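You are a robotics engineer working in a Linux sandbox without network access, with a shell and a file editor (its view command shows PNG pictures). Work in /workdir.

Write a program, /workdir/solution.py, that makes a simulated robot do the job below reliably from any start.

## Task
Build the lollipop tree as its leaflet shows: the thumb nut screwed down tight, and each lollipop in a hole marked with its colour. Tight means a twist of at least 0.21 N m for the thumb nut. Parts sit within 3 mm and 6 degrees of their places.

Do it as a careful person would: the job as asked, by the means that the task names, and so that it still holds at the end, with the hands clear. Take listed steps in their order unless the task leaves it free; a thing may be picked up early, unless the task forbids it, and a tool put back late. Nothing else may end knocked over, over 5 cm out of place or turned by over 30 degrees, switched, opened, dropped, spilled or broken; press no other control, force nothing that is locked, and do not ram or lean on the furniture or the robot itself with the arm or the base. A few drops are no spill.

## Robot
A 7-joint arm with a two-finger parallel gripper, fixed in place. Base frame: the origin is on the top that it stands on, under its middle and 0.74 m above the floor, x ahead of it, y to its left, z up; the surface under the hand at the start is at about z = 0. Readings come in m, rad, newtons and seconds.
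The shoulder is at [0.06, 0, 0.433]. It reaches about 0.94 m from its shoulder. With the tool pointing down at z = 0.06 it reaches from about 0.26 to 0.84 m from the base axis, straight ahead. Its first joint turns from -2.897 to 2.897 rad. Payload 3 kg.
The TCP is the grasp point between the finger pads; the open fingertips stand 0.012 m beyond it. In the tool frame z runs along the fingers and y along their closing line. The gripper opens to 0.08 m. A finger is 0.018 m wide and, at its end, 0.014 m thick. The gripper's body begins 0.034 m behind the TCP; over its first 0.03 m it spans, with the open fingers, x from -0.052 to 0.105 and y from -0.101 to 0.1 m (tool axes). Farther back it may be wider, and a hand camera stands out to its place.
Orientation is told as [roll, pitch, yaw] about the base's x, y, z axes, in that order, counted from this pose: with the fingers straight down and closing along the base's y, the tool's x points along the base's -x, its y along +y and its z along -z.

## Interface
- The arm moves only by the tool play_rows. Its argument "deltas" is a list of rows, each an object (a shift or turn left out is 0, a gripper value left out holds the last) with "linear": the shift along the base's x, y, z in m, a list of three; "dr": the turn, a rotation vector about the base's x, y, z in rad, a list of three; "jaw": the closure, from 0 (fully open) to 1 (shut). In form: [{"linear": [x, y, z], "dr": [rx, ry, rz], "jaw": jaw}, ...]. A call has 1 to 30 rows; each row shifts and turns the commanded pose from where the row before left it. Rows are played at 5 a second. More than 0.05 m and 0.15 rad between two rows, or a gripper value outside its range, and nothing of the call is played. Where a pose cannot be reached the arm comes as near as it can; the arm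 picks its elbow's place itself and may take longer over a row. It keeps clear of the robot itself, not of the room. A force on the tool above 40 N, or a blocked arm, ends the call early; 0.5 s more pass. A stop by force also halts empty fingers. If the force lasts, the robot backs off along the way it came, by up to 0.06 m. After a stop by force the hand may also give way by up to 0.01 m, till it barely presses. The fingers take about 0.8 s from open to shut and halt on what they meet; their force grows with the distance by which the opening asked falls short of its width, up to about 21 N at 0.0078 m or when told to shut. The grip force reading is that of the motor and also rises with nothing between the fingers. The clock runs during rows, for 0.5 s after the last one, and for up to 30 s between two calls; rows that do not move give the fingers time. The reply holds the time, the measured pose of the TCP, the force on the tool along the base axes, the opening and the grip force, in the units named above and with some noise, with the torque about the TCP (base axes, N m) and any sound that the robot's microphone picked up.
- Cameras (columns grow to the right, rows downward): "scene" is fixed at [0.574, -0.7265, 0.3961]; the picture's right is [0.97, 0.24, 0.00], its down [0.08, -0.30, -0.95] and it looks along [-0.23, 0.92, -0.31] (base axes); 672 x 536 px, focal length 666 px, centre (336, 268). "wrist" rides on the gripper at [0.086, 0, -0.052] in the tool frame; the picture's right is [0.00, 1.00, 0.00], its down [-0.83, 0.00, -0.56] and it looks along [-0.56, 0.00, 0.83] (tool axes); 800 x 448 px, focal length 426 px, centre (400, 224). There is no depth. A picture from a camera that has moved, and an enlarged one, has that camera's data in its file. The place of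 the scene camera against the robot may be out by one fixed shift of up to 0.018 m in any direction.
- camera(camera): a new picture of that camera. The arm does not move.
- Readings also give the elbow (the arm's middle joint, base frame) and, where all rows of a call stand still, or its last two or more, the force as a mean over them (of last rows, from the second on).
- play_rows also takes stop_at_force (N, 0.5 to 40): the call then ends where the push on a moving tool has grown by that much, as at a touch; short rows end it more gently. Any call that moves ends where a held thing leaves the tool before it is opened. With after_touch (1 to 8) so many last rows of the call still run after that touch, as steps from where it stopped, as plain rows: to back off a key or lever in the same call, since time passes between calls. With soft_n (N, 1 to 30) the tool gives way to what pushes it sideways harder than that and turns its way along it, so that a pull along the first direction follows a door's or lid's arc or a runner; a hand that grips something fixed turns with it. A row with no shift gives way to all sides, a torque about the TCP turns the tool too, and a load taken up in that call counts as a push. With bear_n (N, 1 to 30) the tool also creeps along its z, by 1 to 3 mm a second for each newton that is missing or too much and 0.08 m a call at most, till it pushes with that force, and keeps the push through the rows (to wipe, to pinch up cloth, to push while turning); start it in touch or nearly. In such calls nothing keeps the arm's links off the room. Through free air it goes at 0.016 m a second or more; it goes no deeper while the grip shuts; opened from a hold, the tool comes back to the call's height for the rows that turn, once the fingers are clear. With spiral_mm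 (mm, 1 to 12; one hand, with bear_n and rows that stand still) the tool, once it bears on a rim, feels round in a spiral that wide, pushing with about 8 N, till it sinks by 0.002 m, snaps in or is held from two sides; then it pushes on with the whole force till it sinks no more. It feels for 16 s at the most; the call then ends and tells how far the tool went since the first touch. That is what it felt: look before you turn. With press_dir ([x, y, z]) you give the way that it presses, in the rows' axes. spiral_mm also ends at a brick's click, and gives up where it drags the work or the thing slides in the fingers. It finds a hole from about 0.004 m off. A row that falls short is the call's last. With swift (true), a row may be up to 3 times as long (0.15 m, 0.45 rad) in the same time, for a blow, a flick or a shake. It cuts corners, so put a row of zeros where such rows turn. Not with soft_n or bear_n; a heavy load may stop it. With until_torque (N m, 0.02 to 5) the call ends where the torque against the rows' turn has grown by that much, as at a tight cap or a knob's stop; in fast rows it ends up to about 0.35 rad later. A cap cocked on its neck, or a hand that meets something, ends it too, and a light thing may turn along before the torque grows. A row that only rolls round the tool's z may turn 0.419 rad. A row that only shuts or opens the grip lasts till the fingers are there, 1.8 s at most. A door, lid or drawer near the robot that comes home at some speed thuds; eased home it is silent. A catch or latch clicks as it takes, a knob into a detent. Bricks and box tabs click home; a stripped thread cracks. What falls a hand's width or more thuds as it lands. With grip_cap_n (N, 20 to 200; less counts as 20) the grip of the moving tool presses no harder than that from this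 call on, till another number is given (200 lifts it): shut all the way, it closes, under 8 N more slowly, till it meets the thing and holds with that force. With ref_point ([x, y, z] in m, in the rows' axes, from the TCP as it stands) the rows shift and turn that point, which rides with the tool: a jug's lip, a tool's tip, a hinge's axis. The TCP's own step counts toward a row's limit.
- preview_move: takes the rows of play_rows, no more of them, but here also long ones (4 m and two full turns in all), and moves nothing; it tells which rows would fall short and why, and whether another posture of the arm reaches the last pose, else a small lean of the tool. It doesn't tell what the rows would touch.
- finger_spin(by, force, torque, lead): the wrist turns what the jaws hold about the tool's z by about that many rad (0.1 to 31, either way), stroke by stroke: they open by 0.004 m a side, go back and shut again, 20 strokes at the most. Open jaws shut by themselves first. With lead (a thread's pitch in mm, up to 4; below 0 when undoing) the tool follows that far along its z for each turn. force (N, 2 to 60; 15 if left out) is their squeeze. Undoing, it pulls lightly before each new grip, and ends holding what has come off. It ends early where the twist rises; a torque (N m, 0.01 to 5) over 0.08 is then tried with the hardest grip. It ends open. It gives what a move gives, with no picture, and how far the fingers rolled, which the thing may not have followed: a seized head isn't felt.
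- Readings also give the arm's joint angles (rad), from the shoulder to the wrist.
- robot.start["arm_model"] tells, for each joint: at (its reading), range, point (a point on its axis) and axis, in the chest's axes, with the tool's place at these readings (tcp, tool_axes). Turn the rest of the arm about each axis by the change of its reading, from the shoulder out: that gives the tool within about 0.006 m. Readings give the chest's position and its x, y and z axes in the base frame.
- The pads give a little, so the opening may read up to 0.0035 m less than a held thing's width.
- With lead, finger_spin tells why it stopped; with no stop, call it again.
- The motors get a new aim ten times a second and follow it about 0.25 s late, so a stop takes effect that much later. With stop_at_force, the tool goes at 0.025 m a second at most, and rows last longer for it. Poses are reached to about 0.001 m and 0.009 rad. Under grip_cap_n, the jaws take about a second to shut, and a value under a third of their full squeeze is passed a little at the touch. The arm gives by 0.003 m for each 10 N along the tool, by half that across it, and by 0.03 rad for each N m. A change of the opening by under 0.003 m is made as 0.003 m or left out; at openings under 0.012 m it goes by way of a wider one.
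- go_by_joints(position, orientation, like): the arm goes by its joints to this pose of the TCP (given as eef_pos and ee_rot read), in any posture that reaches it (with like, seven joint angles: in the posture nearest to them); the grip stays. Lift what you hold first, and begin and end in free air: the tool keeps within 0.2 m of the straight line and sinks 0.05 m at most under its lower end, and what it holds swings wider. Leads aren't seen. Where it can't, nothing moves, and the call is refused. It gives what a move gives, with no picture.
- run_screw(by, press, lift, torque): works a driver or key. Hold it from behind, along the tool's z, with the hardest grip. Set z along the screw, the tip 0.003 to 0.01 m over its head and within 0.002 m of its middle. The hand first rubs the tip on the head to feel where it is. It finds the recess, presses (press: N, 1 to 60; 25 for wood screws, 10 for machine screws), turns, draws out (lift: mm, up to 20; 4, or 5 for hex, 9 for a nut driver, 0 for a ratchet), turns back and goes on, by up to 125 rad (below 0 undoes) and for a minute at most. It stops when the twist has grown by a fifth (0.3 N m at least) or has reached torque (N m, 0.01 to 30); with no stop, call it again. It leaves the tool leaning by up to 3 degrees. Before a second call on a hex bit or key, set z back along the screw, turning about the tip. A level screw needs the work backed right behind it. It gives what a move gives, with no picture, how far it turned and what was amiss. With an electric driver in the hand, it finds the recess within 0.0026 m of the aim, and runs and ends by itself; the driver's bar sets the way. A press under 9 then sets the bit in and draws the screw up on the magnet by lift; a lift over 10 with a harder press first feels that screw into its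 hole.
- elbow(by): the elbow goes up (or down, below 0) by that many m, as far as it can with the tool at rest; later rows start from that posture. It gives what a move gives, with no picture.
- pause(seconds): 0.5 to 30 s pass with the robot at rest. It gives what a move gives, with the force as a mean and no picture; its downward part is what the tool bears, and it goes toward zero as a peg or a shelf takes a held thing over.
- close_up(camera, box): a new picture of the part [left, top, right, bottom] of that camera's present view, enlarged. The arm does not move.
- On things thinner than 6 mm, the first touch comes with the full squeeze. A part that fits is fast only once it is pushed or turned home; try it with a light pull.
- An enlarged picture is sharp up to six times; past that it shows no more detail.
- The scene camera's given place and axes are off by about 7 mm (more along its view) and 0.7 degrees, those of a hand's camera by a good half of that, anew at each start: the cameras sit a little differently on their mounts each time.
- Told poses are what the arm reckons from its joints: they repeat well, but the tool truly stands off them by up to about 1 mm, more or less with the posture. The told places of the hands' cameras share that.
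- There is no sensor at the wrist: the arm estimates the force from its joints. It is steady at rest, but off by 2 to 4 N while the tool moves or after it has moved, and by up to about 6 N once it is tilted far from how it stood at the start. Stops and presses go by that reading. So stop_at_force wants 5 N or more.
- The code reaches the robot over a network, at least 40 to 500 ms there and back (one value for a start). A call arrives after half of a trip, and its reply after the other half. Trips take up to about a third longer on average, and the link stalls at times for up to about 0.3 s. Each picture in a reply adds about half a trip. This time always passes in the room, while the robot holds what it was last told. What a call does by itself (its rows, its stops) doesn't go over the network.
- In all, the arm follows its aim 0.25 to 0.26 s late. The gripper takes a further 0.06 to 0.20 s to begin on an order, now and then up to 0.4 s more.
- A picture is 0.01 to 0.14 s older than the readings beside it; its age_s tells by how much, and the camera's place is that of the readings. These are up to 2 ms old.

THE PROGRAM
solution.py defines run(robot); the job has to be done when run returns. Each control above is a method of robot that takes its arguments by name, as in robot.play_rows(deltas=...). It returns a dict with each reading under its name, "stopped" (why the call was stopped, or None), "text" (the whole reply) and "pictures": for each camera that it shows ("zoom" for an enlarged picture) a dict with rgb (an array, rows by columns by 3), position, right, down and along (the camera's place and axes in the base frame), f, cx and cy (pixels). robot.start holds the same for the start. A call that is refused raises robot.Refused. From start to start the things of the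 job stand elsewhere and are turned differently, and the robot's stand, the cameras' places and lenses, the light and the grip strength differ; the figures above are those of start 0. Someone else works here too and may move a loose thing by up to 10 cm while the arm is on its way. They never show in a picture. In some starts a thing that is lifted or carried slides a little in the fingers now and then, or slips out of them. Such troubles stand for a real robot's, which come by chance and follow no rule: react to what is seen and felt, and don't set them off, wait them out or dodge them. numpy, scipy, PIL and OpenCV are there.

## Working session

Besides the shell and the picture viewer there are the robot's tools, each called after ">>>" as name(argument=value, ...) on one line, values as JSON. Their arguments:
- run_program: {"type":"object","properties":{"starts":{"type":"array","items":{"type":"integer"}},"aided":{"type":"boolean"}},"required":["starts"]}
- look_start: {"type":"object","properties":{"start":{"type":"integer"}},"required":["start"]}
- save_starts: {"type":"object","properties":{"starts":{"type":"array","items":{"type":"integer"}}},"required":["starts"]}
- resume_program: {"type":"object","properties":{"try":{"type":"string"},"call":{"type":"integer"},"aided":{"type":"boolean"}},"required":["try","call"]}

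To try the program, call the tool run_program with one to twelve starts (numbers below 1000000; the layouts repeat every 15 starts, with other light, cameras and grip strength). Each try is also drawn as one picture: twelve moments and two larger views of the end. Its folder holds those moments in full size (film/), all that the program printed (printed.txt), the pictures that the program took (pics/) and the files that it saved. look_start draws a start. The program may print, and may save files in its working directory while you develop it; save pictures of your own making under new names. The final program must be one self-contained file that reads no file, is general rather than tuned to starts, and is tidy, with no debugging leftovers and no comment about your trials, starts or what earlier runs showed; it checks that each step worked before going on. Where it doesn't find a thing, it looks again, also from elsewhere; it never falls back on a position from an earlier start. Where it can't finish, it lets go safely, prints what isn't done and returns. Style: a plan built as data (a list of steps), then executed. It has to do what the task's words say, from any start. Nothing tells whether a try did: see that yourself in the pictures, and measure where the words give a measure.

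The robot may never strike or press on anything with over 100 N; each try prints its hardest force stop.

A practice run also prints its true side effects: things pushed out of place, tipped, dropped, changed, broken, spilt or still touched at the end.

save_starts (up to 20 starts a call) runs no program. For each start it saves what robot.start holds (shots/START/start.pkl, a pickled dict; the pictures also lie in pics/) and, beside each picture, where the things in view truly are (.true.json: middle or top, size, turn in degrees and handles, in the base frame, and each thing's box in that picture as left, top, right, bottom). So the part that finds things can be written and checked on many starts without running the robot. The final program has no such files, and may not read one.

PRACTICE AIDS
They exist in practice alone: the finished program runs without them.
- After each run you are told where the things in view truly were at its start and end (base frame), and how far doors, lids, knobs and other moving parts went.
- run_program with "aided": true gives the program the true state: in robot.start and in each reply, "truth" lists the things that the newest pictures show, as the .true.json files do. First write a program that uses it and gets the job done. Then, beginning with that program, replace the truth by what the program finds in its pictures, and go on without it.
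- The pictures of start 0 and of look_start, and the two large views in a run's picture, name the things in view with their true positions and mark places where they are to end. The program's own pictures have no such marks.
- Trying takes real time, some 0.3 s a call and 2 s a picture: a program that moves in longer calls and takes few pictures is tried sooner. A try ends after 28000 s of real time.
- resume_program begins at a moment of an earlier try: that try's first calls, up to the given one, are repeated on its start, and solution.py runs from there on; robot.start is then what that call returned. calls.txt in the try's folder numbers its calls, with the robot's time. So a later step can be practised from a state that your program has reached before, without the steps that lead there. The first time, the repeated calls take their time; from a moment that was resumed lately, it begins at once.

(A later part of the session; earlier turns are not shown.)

```bash
cd /workdir; cat src/g_bench.py src/f_find.py
```

```text
# ---------------------------------------------------------------- the bench: what is known, and looking again

BUSY_SPACE = Shape([span((-2, 2), (-2, 2), (0, 0.2))])
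OVERVIEW = ((-0.3, -0.36), (-0.3, -0.06), (0.03, -0.1), (0.36, -0.06), (0.36, -0.36), (0.03, -0.36))
INVENTORY = {"foot": 1, "nut": 1, "red": 4, "yellow": 4, "green": 4, **dict.fromkeys([*TIERS, *BLOCK_WIDTHS], 1)}


def camera_axes(azimuth, tilt, roll):
    """Axes of a camera that looks down, leaning by tilt so that it looks toward azimuth."""
    return rz(azimuth) @ ry(-tilt) @ rz(roll - azimuth) @ DOWN


class Bench:
    """The things on the table and in the hand, as last seen."""

    def __init__(self, robot):
        self.arm = Arm(robot)
        self.camera = Camera(robot.start["pictures"]["wrist"], self.arm.place, self.arm.axes)
        self.leaflet, self.things, self.surveys = None, [], 0
        self.held, self.holds = None, None  # the thing in the hand, in the tool's frame, and the kind of its hold
        self.way_out = None  # the places by which the hand gets clear from where it is
        self.setbacks = []  # the visits that did not work out
        self.cleared_at = self.handy_at = None  # where the foot stood when it had room round it, and was within reach
        self.known = self.checked = self.post_measured = self.nut_tight = False

    def named(self, name):
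        return [thing for thing in self.things if thing.name == name]

    def find(self, name):
        if not self.named(name):
            raise Trouble(f"the {name} was not found")
        return self.named(name)[0]

    def room(self, *without):
        fixtures = leaflet_shape(*self.leaflet) if self.leaflet else Shape()
        return sum((thing.shape() for thing in self.things if thing not in without), fixtures)

    def on_post(self, thing):
        return any(norm((thing.place - foot.place)[:2]) < 0.006 for foot in self.named("foot"))

    def mounted(self, name):
        return any(self.on_post(tier) and abs(tier.place[2] - tier.kind.seat) < 0.003 for tier in self.named(name))

    def holes(self, colour):
        return [(tier, k) for name in TIERS if self.mounted(name) for tier in self.named(name)
                for k, (mark, _) in enumerate(tier.holes()) if mark == colour]

    def planted(self, colour):
        """For each hole of the colour, the lollipop that stands in it, or None."""
        return [next((lollipop for lollipop in self.named(colour) if seated_in(tier.holes()[k][1], lollipop)), None)
                for tier, k in self.holes(colour)]

    def loose(self, *colours):
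        return [lollipop for colour in colours for lollipop in self.named(colour) if lollipop not in self.planted(colour)]

    def travel(self, goal):
        arm, room = self.arm, self.room()
        load = None if self.held is None else self.held.shape().balls
        if clearance(BUSY_SPACE, np.array([arm.q, goal]), arm.gap, load).min() > 0.01:
            room = room + BUSY_SPACE
        route = find_route(room, arm.q, goal, arm.gap, load)
        if route is None:
            raise NoWay("there is no free way")
        for q in route:
            arm.go(q)

    def picture(self):
        picture = self.arm.call("camera", camera="wrist")["pictures"]["wrist"]
        return View(self.camera, picture, (self.arm.place, self.arm.axes), self.arm.gap)

    def zoom(self, view, points):
        """An enlarged picture of the part of the present view that holds the points."""
        pixels = view.project(points)
        half = np.maximum((np.ptp(pixels, axis=0) / view.size).max() / 2, 1 / 12).clip(0, 0.5) * view.size
        middle = np.clip((pixels.min(0) + pixels.max(0)) / 2, half, view.size - half)
        box = [int(v) for v in np.concatenate([middle - half, middle + half])]
        picture = self.arm.call("close_up", camera="wrist", box=box)["pictures"]["zoom"]
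        return View(self.camera, picture, view.reading, view.gap)

    def look_at(self, target, distance, azimuth, tilt, roll, cost):
        """Takes a picture of the target from the handiest of the given sides, with the hand above everything."""
        room, axes = self.room() + BUSY_SPACE, camera_axes(azimuth, tilt, roll)
        places, tools = self.camera.hand_poses(target - np.reshape(distance, (-1, 1)) * axes[..., 2], axes)
        free = hand_clearance((room + STAND).around(target, 0.7, 0.1), places, tools, self.arm.gap) > 0.015
        order = np.argsort(np.where(free, cost, np.inf))[:min(200, free.sum())]
        q, effort = best_postures(room, places[order], tools[order], self.arm.q)
        for k in np.argsort(effort + cost[order])[:min(4, np.isfinite(effort).sum())]:
            with suppress(NoWay):
                self.travel(q[k])
                return self.picture()
        raise NoWay("there is no free place to look from")

    def look_around(self):
        """Turns the hand on the spot, high over the table, until the leaflet is found."""
        arm, views = self.arm, []
        out = bearing(arm.place - SHOULDER)
        for reach, height in ((0.4, 0.46), (0.36, 0.56)):
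            arm.move(at_height(SHOULDER + reach * heading(out), height), step=0.045)
            for wrist in (1.9, 0.63, -0.63, -1.9, -3.14):
                arm.go(np.append(arm.q[:6], wrist))
                views.append(self.picture())
            self.camera.balance_on(views)
            with suppress(Trouble):
                self.leaflet = find_leaflet(views)
                return views
        raise Trouble("the leaflet was not found")

    def overview(self, slant):
        """Pictures that cover the table in front of the leaflet, from straight above or slanting toward the robot."""
        place, yaw = self.leaflet
        azimuth, tilt, roll = grid(rad(np.arange(0, 360, 45)), rad([0, 10, 20, 30, 40]), yaw + rad(np.arange(0, 360, 30)))
        azimuth, tilt, roll = (a[(tilt > 0) | (azimuth == 0)] for a in (azimuth, tilt, roll))
        views, spots = [], [place + rz(yaw) @ (across, ahead, 0) for across, ahead in OVERVIEW]
        first = np.argmin(norm(np.array(spots) - self.arm.place)) if self.surveys else 0
        for target in spots[first:] + spots[:first]:
            sight = camera_axes(azimuth, tilt, roll)[..., 2]
            wanted = np.sin(slant) * heading(bearing(-target) + self.surveys % 3 - 1) - np.cos(slant) * UP
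            cost = 2 * norm(sight - wanted) + 0.6 * np.abs(np.cos(roll - yaw)) + STAND.hides(target - 0.44 * sight, target)
            with suppress(NoWay):
                views.append(self.look_at(target, 0.44, azimuth, tilt, roll, cost))
        return views

    def survey(self):
        """Finds all things afresh; while any is missing, looks from other sides too."""
        views = [] if self.leaflet else self.look_around()
        for slant in rad([0, 35]):
            views += self.overview(slant)
            if not views:
                raise Trouble("the bench could not be looked at")
            if not self.surveys:
                self.leaflet = calibrate_on_bench(self.camera, views, self.leaflet)
                self.arm.set_level(self.camera.level)
            self.surveys += 1
            self.things = find_things(views, self.leaflet)
            if all(len(self.named(name)) == count for name, count in INVENTORY.items()):
                return

    def look_again(self, thing, view, freedoms=None, reaches=NEAR):
        """The thing as the view shows it now; as it was where the view cannot tell."""
        room = self.room(thing).around(thing.place, 0.4) + STAND
        close = isinstance(thing, Lollipop) and view.depth(thing.place) < 0.25
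        model = thing.taken_as(WholeLollipop) if close else thing
        fitted = fit(model, [view], freedoms or model.slides, reaches, (0.004, 0.06))
        found, due = support(fitted, view, room)
        if due < 16:
            return thing
        if found < 0.5 * due:
            raise Trouble(f"the {thing.title} is not where it was")
        return fitted.taken_as(type(thing))

    def follow_tree(self, tier, view):
        """Measures a mounted tier, and moves the whole tree along with it."""
        fitted = self.look_again(tier, view, UPRIGHT, WIDE[1:])
        if abs(fitted.place[2] - tier.kind.seat) > 0.004:
            raise Trouble(f"the {tier.name} is not in its seat")
        turn = rz(fitted.yaw - tier.yaw)
        shift = at_height(fitted.place - turn @ tier.place, 0)
        for thing in self.things:
            if thing.name == "foot" or (thing.place[2] > 0.03 and norm((thing.place - fitted.place)[:2]) < 0.095):
                thing.place, thing.axes = shift + turn @ thing.place, turn @ thing.axes
        return fitted


# ---------------------------------------------------------------- finding things

CELL, CLEAR_STICK = 0.003, 0.9
STATIONS = np.concatenate([[0.017, 0.022], np.linspace(0.031, STICK_REACH - 0.0015, 12),
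                           STICK_REACH + np.array([0.003, 0.006])])


class TopView:
    """The bench as seen from above, put together from several views."""

    def __init__(self, views, leaflet, fixtures):
        self.views, (self.origin, self.yaw), self.maps = views, leaflet, {}
        across, ahead = np.meshgrid(np.arange(-BENCH_SIDE, BENCH_SIDE, CELL), np.arange(-0.68, SHEET_DEPTH, CELL))
        self.cells = self.origin + np.stack([across, ahead, 0 * ahead], -1) @ rz(self.yaw).T
        coarse, self.weights = self.cells[::8, ::8] + 0.02 * UP, []
        for view in views:
            clear = np.float32(~fixtures.hides(view.eye, coarse)) * (0.4 / norm(coarse - view.eye)) ** 3
            self.weights.append(cv2.resize(clear, self.cells.shape[1::-1]) * view.shows(self.cells))

    def map(self, colour, z):
        """From 1 where all views show the colour at that height to -1 where none does; 0 where unseen."""
        if (colour, z) not in self.maps:
            votes = sum(weight * (2 * view.at(colour, view.project(self.cells + z * UP)) - 1)
                        for view, weight in zip(self.views, self.weights))
            self.maps[colour, z] = np.float32(votes / (sum(self.weights) + 0.03))
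        return self.maps[colour, z]

    def match(self, patterns, z, size, angles):
        """The best place and axes for patterns (colour, signed distance from its patches), and its score."""
        span_ = CELL * np.arange(-int(size / CELL), int(size / CELL) + 1)
        points, best = np.stack(np.meshgrid(span_, span_, [0]), -1)[:, :, 0], (-1,)
        for angle in angles:
            total = 0
            for colour, distance in patterns:
                gaps = distance(points @ rz(angle))
                inside, border = gaps < -0.001, (gaps > 0.002) & (gaps < 0.008)
                kernel = np.float32(inside / inside.sum() - border / border.sum())
                total = total + cv2.filter2D(self.map(colour, z), -1, kernel, borderType=cv2.BORDER_CONSTANT)
            cell = np.unravel_index(total.argmax(), total.shape)
            if total[cell] / 2 / len(patterns) > best[0]:
                best = total[cell] / 2 / len(patterns), self.cells[cell], rz(self.yaw + angle)
        return best


def find_foot(top):
    score, place, axes = top.match([("orange", lambda p: norm(p) - FOOT_RADIUS)], 0.012, FOOT_RADIUS + 0.01, [0.0])
    return fit(Foot("foot", place, axes), top.views, FLAT, WIDE) if score > 0.4 else None


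def find_tier(top, name):
    """A tier by its marks: on the table, in its seat, or else caught on the post or on something low."""
    kind = TIERS[name]

    def marks(colour):
        middles = kind.ring * heading(np.array([angle for c, angle in kind.marks if c == colour]))
        return colour, lambda p: np.abs(norm(p[..., None, :] - middles).min(-1) - 0.007) - 0.004

    patterns, angles = [marks(c) for c in sorted(dict(kind.marks))], np.arange(0, np.pi / 2, 0.004 / kind.ring)
    for heights, least in (((0, kind.seat), 0.3), ((0.013, BLOCK_HEIGHT, 0.055, POST_SHOULDER), 0.15)):
        matches = [(*top.match(patterns, z + DISC_THICKNESS, kind.ring + 0.02, angles), z) for z in heights]
        for score, place, axes, z in sorted(matches, key=lambda match: -match[0]):
            if score > least:
                tier = fit(Tier(name, place + z * UP, axes), top.views, ANYHOW, WIDE[1:], (0.01, 0.1))
                if z in (0, kind.seat) and abs(tier.place[2] - z) < 0.003 and tier.axes[2, 2] > np.cos(rad(3)):
                    tier = fit(Tier(name, at_height(tier.place, z), rz(tier.yaw)), top.views, FLAT_TURNING)
                if confirmed(tier, top.views, share=0.3):
                    return tier
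    return None


def find_block(top, name):
    half = np.array([BLOCK_LENGTH / 2, BLOCK_WIDTHS[name] / 2, 1])
    score, place, axes = top.match([("wood", lambda p: (np.abs(p) - half).max(-1))], BLOCK_HEIGHT, 0.135,
                                   rad(np.arange(0, 180, 3)))
    return fit(Block(name, place, axes), top.views, FLAT_TURNING, WIDE) if score > 0.5 else None


def round_blobs(view, colour):
    """Middles and radii, in pixels, of the round parts of a colour's patches."""
    mask = np.uint8(view.layer(colour))
    outlines = [c for c in cv2.findContours(mask, cv2.RETR_EXTERNAL, cv2.CHAIN_APPROX_SIMPLE)[0] if len(c) > 6]
    depth = cv2.distanceTransform(cv2.drawContours(mask, outlines, -1, 1, -1), cv2.DIST_L2, 5)
    blobs = []
    while depth.max() > 4 and len(blobs) < 30:
        _, radius, _, middle = cv2.minMaxLoc(depth)
        blobs.append((np.array(middle) + 0.5, radius))
        cv2.circle(depth, middle, int(1.5 * radius), 0, -1)
    return blobs


def ball_votes(views, colour, places, radius):
    """For each view and place, how well a ball shows there (1 at best), or nan where it is out of the picture."""
    ring, votes = circle(1.0, count=12)[:, :2], []
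    for view in views:
        pixels = view.project(places)[:, None]
        size = (radius * view.focal / np.maximum(view.depth(places), 0.02))[:, None, None]
        inside, outside = (view.at(colour, pixels + share * size * ring).mean(1) for share in (0.75, 1.4))
        votes.append(np.where(view.shows(places), inside - outside, np.nan))
    return np.array(votes)


def find_balls(views, colour, radius, room, heights):
    """Middles of balls of a colour, the surest first."""
    found = []
    for view in views:
        for pixel, size in round_blobs(view, colour):
            places = view.on_level(pixel, heights)
            ratio = size * view.depth(places) / (radius * view.focal)
            places = places[(ratio > 0.72) & (ratio < 1.25) & (room.solid_distance(places) > radius - 0.006)]
            if len(places):
                votes = ball_votes(views, colour, places, radius)
                total = np.nansum(np.maximum(votes - 0.3, -0.15), 0) - 2 * places[:, 2]
                found.append((total.max(), places[total.argmax()]))
    kept = []
    for total, place in sorted(found, key=lambda f: -f[0]):
        if total > 0.25 and all(norm(place - other) > 1.5 * radius for other in kept):
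            kept.append(place)
    return kept


def middle_hue(place, views, radius):
    hues = [view.at("hsv", view.project(place + circle(radius, count=12)))
            for view in views if view.shows(place)] + [np.zeros((0, 3))]
    hues = np.vstack(hues)
    hues = hues[(hues[:, 1] > 0.5) & (np.abs(hues[:, 0] - 45) < 15), 0]
    return np.median(hues) if len(hues) else 0.0


def find_nut(views, room, foot):
    """The nut: on the stud, or else standing on the table or on another part."""
    nuts = [fit(Nut("nut", at_height(foot.place, NUT_SEAT + 0.004), np.eye(3)), views, (2,), WIDE[1:])] if foot else []
    heights = np.array([0, DISC_THICKNESS, BLOCK_HEIGHT] + [kind.seat + DISC_THICKNESS for kind in TIERS.values()])
    nuts += [fit(Nut("nut", place - 0.015 * UP, np.eye(3)), views, FLAT)
             for place in find_balls(views, "amber", NUT_RADIUS, room, heights + 0.015)]
    return next((nut for nut in nuts if confirmed(nut, views, room)
                 and 30 < middle_hue(nut.place + 0.015 * UP, views, 0.006) < 43), None)


def sideways(pixels):
    """For lines of pixels, the direction across each."""
    return (unit(pixels[:, -1] - pixels[:, 0] + 1e-9) @ [[0, 1], [-1, 0]])[:, None]


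def stick_votes(view, lollipop, sticks, hidden):
    """For each direction, how well the view shows a wrapper's twist and then a white stick that way."""
    points = lollipop.place + STATIONS[:, None] * sticks[:, None]
    pixels = view.project(points)
    scale = view.focal / np.maximum(view.depth(points), 0.02)
    side = sideways(pixels) * scale[..., None]
    left, a, b, right = (view.at("tone", pixels + across * side) for across in (-0.0036, -0.0007, 0.0007, 0.0036))
    middle = (a + b) / 2
    lighter = middle.min(-1) - np.maximum(left.min(-1), right.min(-1))
    unlike = np.minimum(norm(middle - left), norm(middle - right)) - 0.5 * norm(left - right) - np.ptp(middle, axis=-1)
    ridge = np.tanh(np.maximum(lighter, 0.35 * unlike) / 0.15).clip(0)
    twist = view.at(lollipop.name, pixels[:, :2]) - 0.5
    past_head = norm(pixels - view.project(lollipop.place)) > (HEAD_RADIUS + 0.002) * scale
    votes = np.hstack([3 * twist, ridge[:, 2:-2] - 0.15, -ridge[:, -2:]])
    return (votes * (past_head & ~hidden & (view.at("open", pixels) > 0.99))).sum(1) / 15


def directions(count):
    k = np.arange(count) + 0.5
    z = 1 - 2 * k / count
    return np.sqrt(1 - z * z)[:, None] * heading(k * np.pi * (3 - np.sqrt(5))) + z[:, None] * UP


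def best_direction(score, sticks):
    for keep, spread in ((10, 0.025), (4, 0.01), (2, 0.004)):
        sticks = sticks[np.argsort(-score(sticks))[:keep]]
        sticks = unit(np.vstack([sticks] + [sticks + size * spread * offset
                                            for size in (0.5, 1.2) for offset in directions(14)]))
    return sticks[score(sticks).argmax()]


def find_stick(lollipop, views, room):
    """The lollipop with its stick turned as the views show it and as it can rest."""
    views = sorted((v for v in views if v.shows(lollipop.place)), key=lambda v: norm(v.eye - lollipop.place))[:6]
    room = room.around(lollipop.place, 0.1)
    aloft = min(lollipop.place[2], room.solid_distance(lollipop.place)) > HEAD_RADIUS + 0.02

    def score(sticks):
        tips = lollipop.place + STICK_REACH * sticks
        inside = room.solid_distance(lollipop.place + STATIONS[:, None] * sticks[:, None]) < -0.002
        resting = 3 * (sticks[:, 2] < -0.99) if aloft else np.exp(-((tips[:, 2] - STICK_RADIUS) / 0.002) ** 2)
        return (sum(stick_votes(view, lollipop, sticks, inside) for view in views) + 0.1 * resting
                - 2 * (tips[:, 2] < -0.001) - 0.5 * inside[:, :7].any(1))

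    drop = np.clip((lollipop.place[2] - STICK_RADIUS) / STICK_REACH, -1, 1)
    return lollipop.pointing(best_direction(score, np.vstack([directions(2500), circle(np.sqrt(1 - drop ** 2), -drop, 240)])))


def find_heads(views, room):
    found = []
    for colour in ("red", "yellow", "green"):
        for place in find_balls(views, colour, HEAD_RADIUS, room, np.arange(HEAD_HEIGHT, 0.2, 0.004)):
            head = fit(Lollipop(colour, place, np.eye(3)), views, FREE)
            if head.place[2] < HEAD_HEIGHT + 0.004:
                head = fit(replace(head, place=at_height(head.place, HEAD_HEIGHT)), views, FLAT)
            if (all(norm(head.place - other.place) > 0.02 for other in found) and confirmed(head, views, room)
                    and room.solid_distance(head.place) > HEAD_RADIUS / 2
                    and (colour != "yellow" or middle_hue(head.place, views, 0.005) > 43)):
                found.append(head)
    return found


def seated_in(hole, head):
    """The lollipop standing in the hole, if its head is where it then would be."""
    reach = hole - HOLE_DEPTH * UP - head.place
    fits = norm(reach[:2]) < 0.01 and abs(norm(reach) - STICK_REACH) < 0.003 and reach[2] < 0
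    return head.pointing(unit(reach)) if fits else None


def find_things(views, leaflet):
    """Everything on the bench that the views show."""
    room = leaflet_shape(*leaflet) + STAND
    top = TopView(views, leaflet, room)
    large, small = (find_tier(top, name) for name in TIERS)
    hidden = large is not None and large.place[2] == large.kind.seat
    foot = Foot("foot", at_height(large.place, 0), large.axes) if hidden else find_foot(top)
    things = [t for t in (foot, large, small, *(find_block(top, name) for name in BLOCK_WIDTHS)) if t]
    room = sum((thing.shape() for thing in things), room)
    holes = [hole for tier in (large, small) if tier for _, hole in tier.holes()]
    for head in find_heads(views, room):
        things.append(next(filter(None, (seated_in(hole, head) for hole in holes)), None) or find_stick(head, views, room))
    return things + list(filter(None, [find_nut(views, room, foot)]))


def calibrate_on_bench(camera, views, leaflet):
    """Calibrates the camera, first roughly on the big things and then on the marks and the heads."""
    camera.seat_on(views)
    for finely in (False, True):
        room = leaflet_shape(*leaflet) + STAND
        top = TopView(views, leaflet, room)
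        things = [t for t in (find_foot(top), *(find_block(top, name) for name in BLOCK_WIDTHS)) if t]
        if finely:
            tiers = [t for t in (find_tier(top, name) for name in TIERS) if t]
            things = tiers + find_heads(views, sum((thing.shape() for thing in things + tiers), room))
        calibrate(camera, [(t, FREE if t.place[2] > 0.02 else t.slides) for t in things], views,
                  (0.003, 0.002, 0.0015) if finely else (0.02, 0.012, 0.006, 0.003))
        leaflet = find_leaflet(views, leaflet)
    return leaflet


def find_post(view, foot):
    """The square post, from an enlarged picture from above."""
    posts = [fit(Post("post", foot.place, rz(yaw)), [view], FLAT_TURNING, (0.003, 0.0015, 0.0007, 0.0004))
             for yaw in rad([0, 22.5, 45, 67.5])]
    post = max(posts, key=lambda p: support(p, view, reach=0.0003)[0])
    found, due = support(post, view, reach=0.0003)
    if found < max(20, 0.6 * due):
        raise Trouble("the post's square is not clear")
    return post


def held_stick_votes(view, tones, lollipop, sticks):
    """For each direction, how well a near view shows the two sides of a stick that ends where it should."""
    stations = np.concatenate([np.linspace(0.034, STICK_REACH - 0.005, 14),
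                               STICK_REACH + 0.001 * np.array([-3.1, -2.3, -1.5, -0.7, 0.0, 1.1, 1.7, 2.4])])
    points = lollipop.place + stations[:, None] * sticks[:, None]
    pixels = view.project(points)
    side = sideways(pixels) * view.focal / view.depth(points)[..., None]
    left, a, middle, b, right = (lookup(tones, pixels + across * side) for across in (-0.0028, -0.001, 0, 0.001, 0.0028))
    sides = (np.tanh(norm(left - a) / 0.12) + np.tanh(norm(right - b) / 0.12)) / 2
    core = (a + 2 * middle + b) / 4
    ridge, steps = norm(core - left) + norm(core - right) - norm(left - right), norm(np.diff(core, axis=1))
    inside, beyond = ridge[:, 15:19].min(1), ridge[:, 19:].mean(1)
    ending = (inside - beyond) / (inside + 2 * beyond + 0.04)
    evenness = (steps[:, 18] - steps[:, 10:17].max(1)) / (steps[:, 10:19].max(1) + 0.04)
    return sides[:, :18].mean(1) + 0.35 * ending + 0.25 * evenness


def find_held_lollipop(views, held):
    """The lollipop between the fingers, measured afresh as far as the views show it; poses are in the tool's frame."""
    view, (place, axes) = views[-1], views[-1].hand
    expected = found = held.moved(place, axes).taken_as(WrappedHead)
    across = unit(np.cross(expected.place - view.eye, axes[:, 1]))
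    pitch, skew = grid(rad(np.arange(-30, 31, 0.75)), rad(np.arange(-14, 14.1, 0.5)))

    def votes(sticks):
        return np.mean([held_stick_votes(view, other.layer("tone"), head, sticks) for other in views], 0)

    def score(sticks):
        moved = norm(view.ray(view.project(head.place + STICK_REACH * sticks)) - unit(expected.tip - view.eye))
        return votes(sticks) + 0.12 * np.exp(-(moved / 0.006) ** 2) - 0.8 * norm(sticks - expected.stick)

    for _ in range(2):
        head = expected.pointing(found.stick)
        slide = max(np.arange(-0.012, 0.0121, 0.001),
                    key=lambda d: support(head.shifted(d * across), view, reach=0.001)[0] - 500 * abs(d))
        head = fit(head.shifted(slide * across), [view], FREE, FINE, (0.0005, 0))
        stick = best_direction(score, axes @ ry(pitch) @ rz(skew) @ held.stick)
        clear = votes(stick[None])[0] > CLEAR_STICK
        DEBUG.append(votes(stick[None])[0])
        found = head.pointing(stick if clear else expected.stick)
    if not confirmed(found, [view], share=0.3):
        raise Trouble("the lollipop is not between the fingers")
    if clear:
        found = fit(found.taken_as(WholeLollipop), [view], ANYHOW, (0.0004,), (0.0002, 0.01))
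    return found.taken_as(Lollipop).seen_from(place, axes)
DEBUG=[]
```

```bash
cd /workdir; cat src/d_sight.py src/e_things.py
```

```text
# ---------------------------------------------------------------- pictures

COLOURS = {  # range of hue in degrees, range of saturation
    "red": (-20, 10, 0.4, 1), "orange": (11, 28, 0.4, 1), "wood": (26, 39, 0.22, 0.52), "amber": (34, 43, 0.45, 1),
    "yellow": (37, 64, 0.52, 1), "green": (100, 165, 0.32, 1), "any orange": (5, 32, 0.2, 1),
}


def lookup(image, pixels):
    """Bilinear samples of an image at pixel positions of any shape; zero outside."""
    flat = np.float32(np.reshape(pixels, (-1, 2))) - 0.5
    padded = np.resize(flat, (len(flat) // 1024 + 1, 1024, 2))
    values = cv2.remap(image, padded, None, cv2.INTER_LINEAR).reshape(-1, *image.shape[2:])
    return values[:len(flat)].reshape(np.shape(pixels)[:-1] + image.shape[2:])


def told_pose(picture):
    return np.array(picture["position"]), np.column_stack([picture["right"], picture["down"], picture["along"]])


class Camera:
    """The wrist camera: its told place on the hand, and its small errors of mounting and of colour."""

    def __init__(self, picture, place, axes):
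        eye, facing = told_pose(picture)
        self.seat, self.facing = (eye - place) @ axes, axes.T @ facing
        self.focal, self.centre = picture["f"], np.array([picture["cx"], picture["cy"]])
        self.drift, self.level, self.shift, self.turn = np.zeros(3), 0.0, np.zeros(3), np.eye(3)
        self.balance = np.ones(3, np.float32)

    def seat_on(self, views):
        """Makes the camera's told places agree with the hand's readings."""
        matrix = np.vstack([np.hstack([view.reading[1], np.eye(3)]) for view in views])
        offsets = np.concatenate([view.told[0] - view.reading[0] for view in views])
        solution = np.linalg.lstsq(matrix, offsets, rcond=None)[0]
        self.seat, self.drift = solution[:3], solution[3:]
        self.facing = Rotation.from_matrix([view.reading[1].T @ view.told[1] for view in views]).mean().as_matrix()

    def balance_on(self, views):
        pixels = np.vstack([view.rgb[::7, ::7].reshape(-1, 3) for view in views]) + 1.0
        pixels = pixels[pixels.min(1) > 0.7 * pixels.max(1)]
        self.balance = np.float32(np.median(pixels.mean(1, keepdims=True) / pixels, 0))

    def hand_poses(self, eyes, axes):
        tool = axes @ self.facing.T
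        return eyes - tool @ self.seat, tool

    def border(self, points):
        """How many pixels inside the picture's edge points of the tool's frame lie."""
        local = ((points - self.seat) @ self.facing - self.shift) @ self.turn
        return (self.centre - np.abs(self.focal * local[..., :2] / np.maximum(local[..., 2:], 0.005))).min(-1)


class View:
    """One picture of the wrist camera, with the hand's readings when it was taken."""

    def __init__(self, camera, picture, reading, gap):
        self.camera, self.told, self.reading, self.gap = camera, told_pose(picture), reading, gap
        self.focal, self.centre = picture["f"], np.array([picture["cx"], picture["cy"]])
        self.rgb, self.layers = picture["rgb"], {}
        self.size = np.array(self.rgb.shape[1::-1])

    @property
    def mount(self):
        return self.told[0] - self.camera.drift + self.camera.level * UP

    @property
    def hand(self):
        return self.camera.hand_poses(self.mount, self.told[1])

    @property
    def eye(self):
        return self.mount + self.told[1] @ self.camera.shift

    @property
    def axes(self):
        return self.told[1] @ self.camera.turn

    def depth(self, points):
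        return (points - self.eye) @ self.axes[:, 2]

    def project(self, points):
        local = (points - self.eye) @ self.axes
        return self.centre + self.focal * local[..., :2] / np.maximum(local[..., 2:], 0.005)

    def ray(self, pixels):
        local = (pixels - self.centre) / self.focal
        return unit(np.concatenate([local, np.ones_like(local[..., :1])], -1) @ self.axes.T)

    def on_level(self, pixels, z):
        ray = self.ray(pixels)
        return self.eye + ray * ((z - self.eye[2]) / np.minimum(ray[..., 2], -0.05))[..., None]

    def at(self, name, pixels):
        return lookup(self.layer(name), pixels)

    def shows(self, points):
        return (self.depth(points) > 0.02) & (self.at("open", self.project(points)) > 0.99)

    def layer(self, name):
        if name not in self.layers:
            self.layers[name] = np.float32(self.make_layer(name))
        return self.layers[name]

    def make_layer(self, name):
        if name == "colour":
            return cv2.GaussianBlur(self.rgb * self.camera.balance / 255, None, 0.6)
        if name == "grey":
            return self.layer("colour").mean(2)
        if name == "tone":
            return np.log(self.layer("colour") + 0.08)
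        if name == "hsv":
            return cv2.cvtColor(self.layer("colour"), cv2.COLOR_RGB2HSV)
        if name == "open":
            return self.past_fingers()
        if name == "streaks":
            return self.streaks()
        if name.startswith("not "):
            return 1 - self.layer(name[4:])
        low, high, least, most = COLOURS[name]
        hue, saturation, value = np.moveaxis(self.layer("hsv"), 2, 0)
        return (((hue - low) % 360 < high - low) & (saturation > least) & (saturation <= most)
                & (saturation * value > 0.035))

    def past_fingers(self):
        mask = np.ones(self.rgb.shape[:2], np.uint8)
        for middle, half, axes in finger_boxes(self.gap):
            corners = carried(*self.hand, box_edges((middle, half + 0.0005, axes), 1.0))
            cv2.fillConvexPoly(mask, cv2.convexHull(np.int32(self.project(corners))), 0)
        return mask

    def segments(self, least):
        found = cv2.createLineSegmentDetector().detect(np.uint8(np.clip(self.layer("grey") * 300, 0, 255)))[0]
        ends = np.zeros((0, 2, 2)) if found is None else found.reshape(-1, 2, 2) + 0.5
        return ends[(norm(ends[:, 1] - ends[:, 0]) > least) & (lookup(self.layer("open"), ends.mean(1)) > 0.5)]

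    def streaks(self):
        """Straight edges and lines, as the cosine and sine of twice their direction."""
        image = np.zeros(self.rgb.shape[:2] + (2,), np.float32)
        for a, b in self.segments(14):
            angle = 2 * float(bearing(b - a))
            cv2.line(image, np.int32(16 * a - 8), np.int32(16 * b - 8), (np.cos(angle), np.sin(angle)), 1, 8, 4)
        return image


# ---------------------------------------------------------------- the leaflet

def sheet_point(across, up):
    return np.stack(np.broadcast_arrays(across, up * np.cos(SHEET_SLOPE), up * np.sin(SHEET_SLOPE)), -1)


def leaflet_shape(place, yaw):
    """The leaflet on its easel, with the walls and the neighbouring work place that bound the bench."""
    top = sheet_point(0.0, SHEET_LENGTH)
    front = sheet_point(0.0, SHEET_LENGTH / 2), np.array([SHEET_WIDTH / 2, SHEET_LENGTH / 2, 0.002]), rx(SHEET_SLOPE)
    filling = front[0] - 0.012 * front[2][:, 2], front[1] + (0, -0.008, 0.01), front[2]
    back = span((-SHEET_WIDTH / 2, SHEET_WIDTH / 2), (top[1] - 0.005, SHEET_DEPTH), (0, top[2]))
    bounds = (span((-3, 3), (SHEET_DEPTH, 1), (0, 3)), span((-2, -BENCH_SIDE), (-0.65, 1), (0, 3)),
              span((BENCH_SIDE, 2), (-0.65, 1), (0, 0.22)))
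    front, back, *others = (placed(box, place, rz(yaw)) for box in (front, back, filling, *bounds))
    return Shape.edged(front) + Shape([back, *others])


def find_leaflet(views, guess=None):
    """Place of the middle of the leaflet's lower edge and its heading, from its outline and printed grid."""
    rows, columns_ = np.array(SHEET_ROWS), np.array(SHEET_COLUMNS)
    level = sheet_point(*grid(np.linspace(-0.19, 0.19, 12), rows))
    rising = sheet_point(*grid(columns_, np.linspace(0.02, 0.26, 9)))
    points = np.vstack([level, rising])
    further = np.vstack([level + sheet_point(0.01, 0), rising + sheet_point(0, 0.01)])

    def score(poses, blurred):
        places, axes, total = poses * (1, 1, 0), rz(poses[:, 2]), 0
        for view, streaks in blurred:
            pixels = view.project(carried(places, axes, points))
            angle = 2 * bearing(view.project(carried(places, axes, further)) - pixels)
            found = lookup(streaks, pixels)
            total = total + np.tanh(found[..., 0] * np.cos(angle) + found[..., 1] * np.sin(angle)).sum(1)
        return total

    def blur(width):
        return [(v, cv2.GaussianBlur(v.layer("streaks"), None, width) * 2.5 * width) for v in views]

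    coarse, fine, starts = blur(4.0), blur(1.5), [] if guess is None else [[(*guess[0][:2], guess[1])]]
    for view, streaks in coarse if guess is None else ():
        ends = view.segments(45)
        ends = ends[np.argsort(-norm(ends[:, 1] - ends[:, 0]))[:25]]
        if len(ends):
            k, up, across = grid(np.arange(len(ends)), rows, np.arange(-0.19, 0.2, 0.012))
            a, b = (view.on_level(ends[k, end], up * np.sin(SHEET_SLOPE)) for end in (0, 1))
            yaw = bearing(b - a) + np.pi * (np.cross(b - a, a - SHOULDER)[:, 2] < 0)
            poses = (a + b) / 2 - (rz(yaw) @ sheet_point(across, up)[..., None])[..., 0]
            poses[:, 2] = yaw
            starts.append(poses[np.argsort(-score(poses, [(view, streaks)]))[:60]])
    if not starts:
        raise Trouble("the leaflet is not in view")
    poses = np.vstack(starts)
    steps = np.column_stack(grid(*[(-1, 0, 1)] * 3)) * (1, 1, 4)
    for keep, size, blurred in ((12, 0.004, coarse), (4, 0.002, coarse), (2, 0.001, fine), (1, 0.0004, fine)):
        poses = poses[np.argsort(-score(poses, blurred))[:keep]]
        for _ in range(5):
            trials = poses[:, None] + size * steps
            best = score(trials.reshape(-1, 3), blurred).reshape(len(poses), -1).argmax(1)
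            poses = trials[np.arange(len(poses)), best]
    if score(poses, fine)[0] < 45:
        raise Trouble("the leaflet is not in view")
    return at_height(poses[0], 0.0), poses[0, 2]




# ---------------------------------------------------------------- the things

FLAT, FLAT_TURNING, FREE, UPRIGHT, ANYHOW = (0, 1), (0, 1, 5), (0, 1, 2), (0, 1, 2, 5), (0, 1, 2, 3, 4, 5)


def circle(radius, z=0.0, count=32):
    return radius * heading(np.linspace(0, 2 * np.pi, count, endpoint=False)) + z * UP


@dataclass(eq=False)
class Thing:
    """A rigid thing: its pose, the convex patches of colour that it shows, and the room that it takes."""
    name: str
    place: np.ndarray
    axes: np.ndarray
    slides = FLAT  # the ways in which a picture can show it to have moved on the table
    radius = 0.047  # of the patch of table that it needs

    @property
    def title(self):
        return self.name

    @property
    def yaw(self):
        return bearing(self.axes[:, 0])

    def world(self, points):
        return self.place + points @ self.axes.T

    def moved(self, place, axes):
        """The thing after a change of frame."""
        return replace(self, place=place + axes @ self.place, axes=axes @ self.axes)

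    def seen_from(self, place, axes):
        return self.moved(-place @ axes, axes.T)

    def shifted(self, shift):
        return replace(self, place=self.place + shift)

    def taken_as(self, kind):
        return kind(self.name, self.place, self.axes)

    def drum(self, radius, bottom, top):
        return self.place[0], self.place[1], radius, self.place[2] + bottom, self.place[2] + top

    def rings(self, *rings):
        """Rings of balls round its axis, each given by its height, its radius and the balls' radius."""
        return np.vstack([balls_at(self.world(circle(radius, z, int(radius / 0.0019) + 1)), size) for z, radius, size in rings])

    def outlines(self, view):
        return [(colour, *outline(view, points)) for colour, points in self.patches(view)
                if view.depth(points).min() > 0.02]


class Foot(Thing):
    radius = FOOT_RADIUS

    def patches(self, view):
        return [("orange", self.world(np.vstack([circle(FOOT_RADIUS, z, 40) for z in (0.001, FOOT_THICKNESS - 0.004)])))]

    def shape(self):
        return Shape(drums=[self.drum(FOOT_RADIUS, 0, FOOT_THICKNESS), self.drum(COLLAR_RADIUS, 0, COLLAR_TOP),
                            self.drum(0.01, 0, NUT_SEAT), self.drum(0.004, 0, STUD_TOP)],
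                     balls=self.rings((FOOT_THICKNESS - 0.003, FOOT_RADIUS - 0.003, 0.003),
                                      (STUD_TOP - 0.003, 0, 0.005),
                                      *((z, 0, 0.01) for z in np.arange(POST_SHOULDER, 0.04, -0.014))))


class Post(Thing):
    def patches(self, view):
        return [("not any orange", self.world(circle(POST_SIDE / np.sqrt(2), POST_SHOULDER, 4) @ rz(np.pi / 4)))]


class Tier(Thing):
    slides = FLAT_TURNING

    @property
    def kind(self):
        return TIERS[self.name]

    @property
    def radius(self):
        return self.kind.radius

    def holes(self):
        return [(colour, self.world(self.kind.ring * heading(angle) + DISC_THICKNESS * UP))
                for colour, angle in self.kind.marks]

    def patches(self, view):
        return [(colour, hole + circle(MARK_RADIUS, count=24) @ self.axes.T) for colour, hole in self.holes()]

    def shape(self):
        kind, size = self.kind, DISC_THICKNESS / 4
        return Shape(drums=[self.drum(kind.radius, 0, DISC_THICKNESS), self.drum(kind.hub, 0, kind.height)],
                     balls=self.rings((size, kind.radius - size, 1.3 * size), (3 * size, kind.radius - size, 1.3 * size),
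                                      (2 * size, 0.55 * kind.radius, 2 * size), (kind.height - 0.003, kind.hub - 0.003, 0.004)))


class WholeTier(Tier):
    """A tier from near by, where the rim of its disc can be measured too."""

    def patches(self, view):
        rim = np.vstack([circle(self.kind.radius, z, 30) for z in (0.0005, DISC_THICKNESS)])
        return super().patches(view) + [("tone", self.world(rim))]


class Nut(Thing):
    def patches(self, view):
        rings = ((0.011, 0), (NUT_RADIUS - 0.0006, 0.0057), (NUT_RADIUS - 0.0006, 0.019), (0.011, NUT_HEIGHT))
        return [("amber", self.world(np.vstack([circle(*ring, 20) for ring in rings])))]

    def shape(self):
        return Shape(drums=[self.drum(NUT_RADIUS, 0, NUT_HEIGHT)],
                     balls=self.rings((0.007, NUT_RADIUS - 0.007, 0.007), (NUT_HEIGHT - 0.006, NUT_RADIUS - 0.007, 0.007)))


class Block(Thing):
    slides = FLAT_TURNING

    @property
    def box(self):
        half = np.array([BLOCK_LENGTH, BLOCK_WIDTHS[self.name], BLOCK_HEIGHT]) / 2
        return self.place + half[2] * UP, half, self.axes

    def patches(self, view):
        return [("wood", box_edges(self.box, 1.0))]

    def shape(self):
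        edged = Shape.edged(self.box)
        return Shape(edged.boxes, balls=edged.balls[edged.balls[:, 2] > 0.01])


class Lollipop(Thing):
    """Named by its colour; its place is the head's middle and its z runs down the stick."""

    @property
    def title(self):
        return f"{self.name} lollipop"

    @property
    def stick(self):
        return self.axes[:, 2]

    @property
    def tip(self):
        return self.place + STICK_REACH * self.stick

    def pointing(self, stick):
        return replace(self, axes=rz(bearing(stick)) @ ry(np.arccos(np.clip(stick[2], -1, 1))))

    def patches(self, view):
        sight = self.place - view.eye
        shrink = 1 - (HEAD_RADIUS / norm(sight)) ** 2
        rim = circle(HEAD_RADIUS * np.sqrt(max(shrink, 0))) @ (swing(view.axes[:, 2], unit(sight)) @ view.axes).T
        return [(self.name, view.eye + shrink * sight + rim)]

    def shape(self):
        along = np.concatenate([[0, 0.017, 0.0235], np.linspace(0.033, STICK_REACH - STICK_RADIUS, 7)])
        sizes = [BELT_RADIUS, 0.0035, 0.0058] + [STICK_RADIUS] * 7
        return Shape(balls=balls_at(self.place + along[:, None] * self.stick, sizes))


class WrappedHead(Lollipop):
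    """A lollipop's head from near by, with the flared twist of its wrapper."""

    def patches(self, view):
        return super().patches(view) + [(self.name, self.world(np.vstack([circle(*ring, 16) for ring in TWIST])))]


class WholeLollipop(WrappedHead):
    """A lollipop from near by, where the sides and the end of its stick can be measured too."""
    slides = FLAT_TURNING

    def outlines(self, view):
        sight = unit(self.tip - view.eye)
        side = unit(np.cross(self.stick, sight))
        front = np.cross(self.stick, side) * np.sign(self.stick @ sight)
        middles = self.place + np.linspace(0.035, STICK_REACH - 0.004, 10)[:, None] * self.stick
        end = self.tip + STICK_RADIUS * (0.9 * front + np.linspace(-0.45, 0.45, 6)[:, None] * side)
        points = np.vstack([middles + STICK_RADIUS * side, middles - STICK_RADIUS * side, end])
        run = unit(view.project(self.tip) - view.project(middles[0]))
        across = np.array([run[1], -run[0]])
        across *= np.sign(across @ (view.project(self.tip + 0.001 * side) - view.project(self.tip)))
        return super().outlines(view) + [("tone", points, np.repeat([across, -across, run], [10, 10, 6], 0))]


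# ---------------------------------------------------------------- fitting things to their outlines

WIDE, NEAR, FINE = (0.01, 0.006, 0.003, 0.0015), (0.004, 0.0025, 0.0015, 0.001), (0.0015, 0.001, 0.0007)


def outline(view, points):
    """Points round the outline of a convex patch, and the outward direction of each in the picture."""
    pixels, count = view.project(points), max(len(points), 40 * (len(points) < 16))
    corners = cv2.convexHull(np.float32(pixels), returnPoints=False).ravel()
    corners = np.append(corners, corners[0])
    sides = np.diff(pixels[corners], axis=0)
    walked = np.concatenate([[0], np.cumsum(norm(sides) + 1e-9)])
    where = np.interp((np.arange(count) + 0.5) / count * walked[-1], walked, np.arange(len(walked)))
    k, share = where.astype(int), (where % 1)[:, None]
    return (points[corners[k]] * (1 - share) + points[corners[k + 1]] * share,
            unit(sides[k] @ [[0, -1], [1, 0]] + 1e-12))


def edge_offsets(view, thing, reach):
    """Where the thing's outline should be, the pixels it moves per metre, and how far off it is (nan: not there)."""
    found = [np.zeros((0, 7))]
    for colour, points, normals in thing.outlines(view):
        pixels, depths = view.project(points), np.maximum(view.depth(points), 0.02)
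        width = max(1.5, reach * view.focal / depths.mean())
        step = max(0.5, width / 16)
        offsets = step * np.arange(-int(width / step) - 4, int(width / step) + 5)
        line = pixels[:, None] + offsets[:, None] * normals[:, None]
        summed = np.cumsum(view.at(colour, line), 1)
        inner, outer = (summed[:, 4:-4] - summed[:, :-8]) / 4, (summed[:, 8:] - summed[:, 4:-4]) / 4
        contrast = norm(inner - outer) if colour == "tone" else inner - outer
        rows, best = np.arange(len(line)), (contrast * (1 - 0.3 * np.abs(offsets[4:-4]) / width)).argmax(1)
        edge = offsets[4:-4][best] + step * (0.5 if colour == "tone" else 4 * (inner + outer)[rows, best] - 3.5)
        edge[contrast[rows, best] < (0.07 if colour == "tone" else 0.6)] = np.nan
        local = np.column_stack([normals * view.focal, -((pixels - view.centre) * normals).sum(1)])
        near = pixels[:, None] + np.array([-2, 0, 2])[:, None] * normals[:, None]
        visible = (view.at("open", near).min(1) > 0.99) & (view.at("open", line[rows, best + 8]) > 0.99)
        found.append(np.column_stack([points, local @ view.axes.T / depths[:, None], edge])[visible])
    found = np.vstack(found)
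    return found[:, :3], found[:, 3:6], found[:, 6]


def edge_equations(view, thing, reach):
    """For each edge found: how a shift, a turn and a swelling of the thing move it, its offset and its scale."""
    points, slopes, offsets = edge_offsets(view, thing, reach)
    points, slopes, offsets = (a[np.isfinite(offsets)] for a in (points, slopes, offsets))
    return (np.column_stack([slopes, np.cross(points - thing.place, slopes), norm(slopes)]), offsets,
            np.maximum(1.2, 0.5 * reach * norm(slopes)), points)


def robust_solve(matrix, offsets, scales, priors, start):
    """Least squares that ignores offsets far beyond their scale; the priors say how large the unknowns may be."""
    offsets, solution = offsets + matrix @ start, start
    for widen in (4, 3, 2, 1.5, 1, 1):
        weights = np.maximum(0, 1 - ((offsets - matrix @ solution) / (widen * scales)) ** 2) ** 2
        weighted = matrix.T * weights / (0.4 * scales) ** 2
        solution = np.linalg.solve(weighted @ matrix + np.diag(np.asarray(priors) ** -2.0), weighted @ offsets)
    return solution


def nudged(thing, freedoms, amounts):
    change = np.zeros(6)
    change[list(freedoms)] = amounts
    return replace(thing, place=thing.place + change[:3], axes=turned(change[3:]) @ thing.axes)


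def fit(thing, views, freedoms, reaches=NEAR, doubt=(0.01, 0.2)):
    """The thing moved, in the given freedoms and by about doubt (metres, radians), onto its outline in the views."""
    priors = np.append(np.repeat(doubt, 3)[list(freedoms)], 0.00025)
    change, fitted = np.zeros(len(priors)), thing
    for reach in reaches:
        matrix, offsets, scales, _ = map(np.concatenate, zip(*(edge_equations(v, fitted, reach) for v in views)))
        change = robust_solve(matrix[:, [*freedoms, 6]], offsets, scales, priors, np.append(change[:-1], 0))
        fitted = nudged(thing, freedoms, change[:-1])
    return fitted


def support(thing, view, room=None, reach=0.0015):
    """How many points of the thing's outline a view confirms, and how many it ought to show."""
    points, _, offsets = edge_offsets(view, thing, reach)
    if room is not None and len(points):
        offsets = offsets[~room.hides(view.eye, points)]
    return np.array([np.isfinite(offsets).sum(), len(offsets)])


def confirmed(thing, views, room=None, share=0.5, least=12):
    """Whether the views that ought to show the thing do so."""
    counts = sum(support(thing, view, room) for view in views)
    return counts[0] >= max(least, share * counts[1])


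def calibrate(camera, things, views, reaches):
    """Finds the camera's errors of mounting and the table's level from things that stood still in the views."""
    for reach in reaches:
        starts = np.cumsum([7 + 3 * len(views)] + [len(freedoms) + 1 for _, freedoms in things])
        equations = []
        for (j, view), (k, (thing, freedoms)) in product(enumerate(views), enumerate(things)):
            matrix, offsets, scales, points = edge_equations(view, thing, reach)
            block, slopes = np.zeros((len(offsets), starts[-1])), matrix[:, :3]
            block[:, :3] = -slopes @ view.told[1]
            block[:, 3:6] = -np.cross(points - view.eye, slopes) @ view.told[1]
            block[:, 6] = -slopes[:, 2]
            block[:, 7 + 3 * j:10 + 3 * j] = -slopes
            block[:, starts[k]:starts[k + 1]] = matrix[:, [*freedoms, 6]]
            equations.append((block, offsets, scales))
        priors = [0.005] * 3 + [0.01] * 3 + [0.0007] + [0.00025] * 3 * len(views)
        priors += [prior for _, freedoms in things for prior in [0.1] * len(freedoms) + [0.0003]]
        change = robust_solve(*map(np.concatenate, zip(*equations)), priors, np.zeros(starts[-1]))
        camera.shift, camera.turn = camera.shift + change[:3], turned(change[3:6]) @ camera.turn
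        camera.level += change[6]
        things = [(nudged(thing, freedoms, change[starts[k]:starts[k + 1] - 1]), freedoms)
                  for k, (thing, freedoms) in enumerate(things)]
```

```bash
cd /workdir; cat solution.py | head -80; cat dev/trace_.py; cat dev/wrapper.py; cat dev/at.sh dev/ev.sh; ls runs/019_start20 runs/019_start20/pics runs/019_start20/film; cat runs/019_start20/printed.txt | head -60
```

```text
import sys; sys.path.insert(0,'/workdir/dev')
from main import *
np.set_printoptions(precision=4,suppress=True)
def run(robot):
    arm=Arm(robot);p0=arm.place.copy();d=np.array([.5,-.87,0]);l=np.array([.87,.5,0])
    def goto(p):
        for _ in range(4):
            if norm(p-arm.place)<.0004: break
            arm.move(arm.aim[0]+p-arm.place,step=.004)
    def probe(a,b,force):
        goto(at_height(arm.place,p0[2]+.001));goto(p0+(a*d+b*l)/1000);s=arm.place-p0
        r=robot.play_rows(deltas=[{'linear':[0,0,-.002]}]*12,stop_at_force=force);arm.note(r);arm.aim=arm.place,arm.axes
        e=arm.place-p0;print(force,'from %.1f %.1f'%(s@d*1e3,s@l*1e3),'to %.1f %.1f z %.1f'%(e@d*1e3,e@l*1e3,e[2]*1e3),r['ft_force'],r['finger_gap'])
    probe(0,0,6);probe(0,0,12)
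    for b in (1,2,3,4,-1,-2): probe(0,b,12)
    for a in (1.5,-1.5,3,-3): probe(a,1,12)
    robot.camera(camera='wrist')
"""development wrapper: logs calls, prints steps, compares with the truth when aided"""
import sys,time,pickle,traceback,copy; sys.path.insert(0,'/workdir/dev')
import main as M
from main import *
np.set_printoptions(precision=4,suppress=True,linewidth=220)
def desc(v):
    h=v.held;return '%s %s c%.1f gap%d a%d f%d off%s legs%d/%d'%(v.thing.name,v.thing.place,v.cost,v.gap*1e3,np.degrees(np.arctan2(h.axes[0,2],h.axes[2,2])),np.degrees(np.arcsin(h.axes[1,2])),(h.place*1e3).round().astype(int),len(v.empty.shifts)-1,len(v.loaded.shifts)-1)
class Spy:
    def __init__(s,robot,limit):
        s.robot=robot;s.start=robot.start;s.Refused=robot.Refused;s.log=[('start',{},robot.start)];s.n=0;s.limit=limit;s.states=[]
    def __getattr__(s,n):
        def f(**k):
            s.n+=1
            if s.n>s.limit: raise KeyboardInterrupt('call limit')
            try: r=getattr(s.robot,n)(**k)
            except s.Refused as e:
                print('   #',s.n,n,'REFUSED',e);s.log.append((n,k,str(e)));raise
            s.log.append((n,k,r))
            if 'eef_pos' in r:
                o={a:b for a,b in k.items() if a not in('deltas','like','position','orientation')}
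                if 'deltas' in k:o['rows']=len(k['deltas']);o.update({'jaw':round(d['jaw'],2) for d in k['deltas'] if 'jaw' in d})
                extra=[l for l in r['text'].split('\n') if not l.startswith(('chest','elbow','joint','clock','eef_pos','ee_rot','ft_force','moment','finger_gap','grip_force','stops so far','mean force'))]
                print('   #',s.n,n,o,'t%.0f'%r['clock'],np.array(r['eef_pos']),'F',np.round(r['ft_force'],1),'g',r['finger_gap'],' | '.join(extra))
            else: print('   #',s.n,n)
            return r
        return f
def show(x):
    if isinstance(x,Visit): return desc(x)
    if isinstance(x,Lollipop): return '%s %s>%s'%(x.name,x.place,x.stick.round(3))
    if isinstance(x,Thing): return '%s %s yaw%.1f tilt%.1f'%(x.name,x.place,np.degrees(x.yaw),np.degrees(np.arccos(min(1,x.axes[2,2]))))
    if isinstance(x,(str,float,np.floating,bool)): return str(x if not isinstance(x,(float,np.floating)) else round(float(x),4))
    if isinstance(x,np.ndarray) and x.size<8: return str(x)
    return ''
def hook(owner,name,spy,state=False):
    f=getattr(owner,name)
    def w(*a,**k):
        if state and spy.bench is not None:
            b=spy.bench;spy.states.append((spy.n,name,pickle.dumps({key:val for key,val in vars(b).items() if key!='arm'}|{'aim':b.arm.aim,'level':b.arm.level})))
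        print('>',name,'@%d'%spy.n,*filter(None,map(show,(*a,*k.values()))));t0=time.process_time()
        r=f(*a,**k);dt=time.process_time()-t0
        if show(r) or dt>3: print('<',name,show(r),'%.1fs'%dt)
        if name=='find_held_lollipop': print('  votes',np.round(M.DEBUG[-2:],2))
        if name=='survey':
            for t in a[0].things: print('     ',show(t))
        return r
    setattr(owner,name,w)
NAMES='approach take carry press_down let_go put_down shift slide_foot make_room_for better_site measure_post find_post measure_held_tier feel_for_post put_tip_in find_held_lollipop pick_for_planting abandon'.split()
def run(robot,limit=1500,resume=None):
    spy=Spy(robot,limit);spy.bench=None
    for n in NAMES:
        if hasattr(M,n): hook(M,n,spy)
    for n in ('survey','look_again','follow_tree'): hook(Bench,n,spy)
    def stepper(step):
        def act(b):
            spy.states.append((spy.n,step.goal,pickle.dumps({key:val for key,val in vars(b).items() if key!='arm'}|{'aim':b.arm.aim,'level':b.arm.level})))
            print('=====',step.goal,'@%d'%spy.n);return step.act(b)
        return replace(step,act=act)
    M.PLAN[:]=[stepper(s) for s in M.PLAN]
    init=Bench.__init__
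    def init2(b,r):
        spy.bench=b
        if resume is None: return init(b,r)
        import glob
        st=[x for x in pickle.load(open(glob.glob('/workdir/runs/'+resume[0])[0]+'/states.pkl','rb')) if x[0]==resume[1]][-1]
        d=pickle.loads(st[2]);b.arm=Arm(r);b.arm.set_level(d.pop('level'));b.arm.aim=d.pop('aim');vars(b).update(d);spy.n=resume[1]
    Bench.__init__=init2
    try: M.run(spy)
    except BaseException: traceback.print_exc(file=sys.stdout)
    finally:
        pickle.dump(spy.log,open('log.pkl','wb'));pickle.dump(spy.states,open('states.pkl','wb'))
import sys; sys.path.insert(0,'/workdir/dev')
import trace_ as T
def run(robot): T.run(robot,limit=1500)
#!/bin/bash
# lines of a run between two calls
awk -v a=$2 -v b=$3 '/^   # /{n=$2} n>=a && n<=b' /workdir/runs/$1/printed.txt | sed -e 's/; the commanded pose now.*//' -e "s/'stop_at_force'/saf/" -e 's/play_rows//' -e 's/the force on the tool changed by as much as was asked/touch/' | cut -c1-${4:-170}
#!/bin/bash
# events of a run
for d in /workdir/runs/$1*; do echo "## $(basename $d): $(grep -c '^   #' $d/printed.txt) calls, $(grep -c '^> shift @' $d/printed.txt) shifts, $(grep -c '^> survey' $d/printed.txt) surveys, $(grep '^< press_down' $d/printed.txt | awk '$3>0.0075' | wc -l) misses"
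awk '/^   # /{n=$2} /looking again|^Not done|^The tree|Error|Traceback|KeyboardInt/{print "   @" n, $0}' $d/printed.txt | cut -c1-200; done
runs/019_start20:
calls.txt
film
film.png
pics
printed.txt
solution.py

runs/019_start20/film:
00_0s.png
01_18s.png
02_36s.png
03_78s.png
04_96s.png
05_114s.png
06_146s.png
07_176s.png
08_211s.png
09_362s.png
10_444s.png
11_518s.png

runs/019_start20/pics:
271_wrist.json
271_wrist.png
6 from -0.2 0.0 to 0.1 -0.5 z -5.2 [-2.1, 0.6, -0.6] 0.0249
12 from -0.1 0.2 to 0.4 -0.3 z -5.5 [-0.9, 0.8, -0.3] 0.0249
12 from 0.1 0.9 to 0.1 0.9 z -5.4 [-4.6, -1.1, -0.5] 0.0249
12 from 0.5 2.0 to 0.2 1.9 z -5.6 [-5.4, -1.0, -0.2] 0.0249
12 from 0.1 3.0 to 0.1 2.8 z -5.3 [-4.7, -2.6, 0.2] 0.0249
12 from 0.1 4.1 to 0.3 4.3 z -5.4 [-2.8, 0.9, 0.3] 0.0249
12 from -0.4 -1.3 to 0.1 -1.9 z -4.9 [0.9, 3.4, -0.8] 0.0249
12 from 0.2 -1.9 to 1.2 -2.1 z -5.1 [0.3, 2.1, -1.3] 0.0249
12 from 1.8 0.6 to 1.7 1.1 z -5.0 [-3.7, -0.8, 0.2] 0.0249
12 from -1.4 1.2 to -1.8 1.0 z -5.2 [-2.3, 0.0, 0.3] 0.0249
12 from 3.0 1.4 to 3.3 1.0 z -4.9 [-1.1, 1.2, -1.3] 0.0249
12 from -3.0 0.9 to -3.0 0.8 z -5.2 [-2.3, 1.5, -0.1] 0.0249
```

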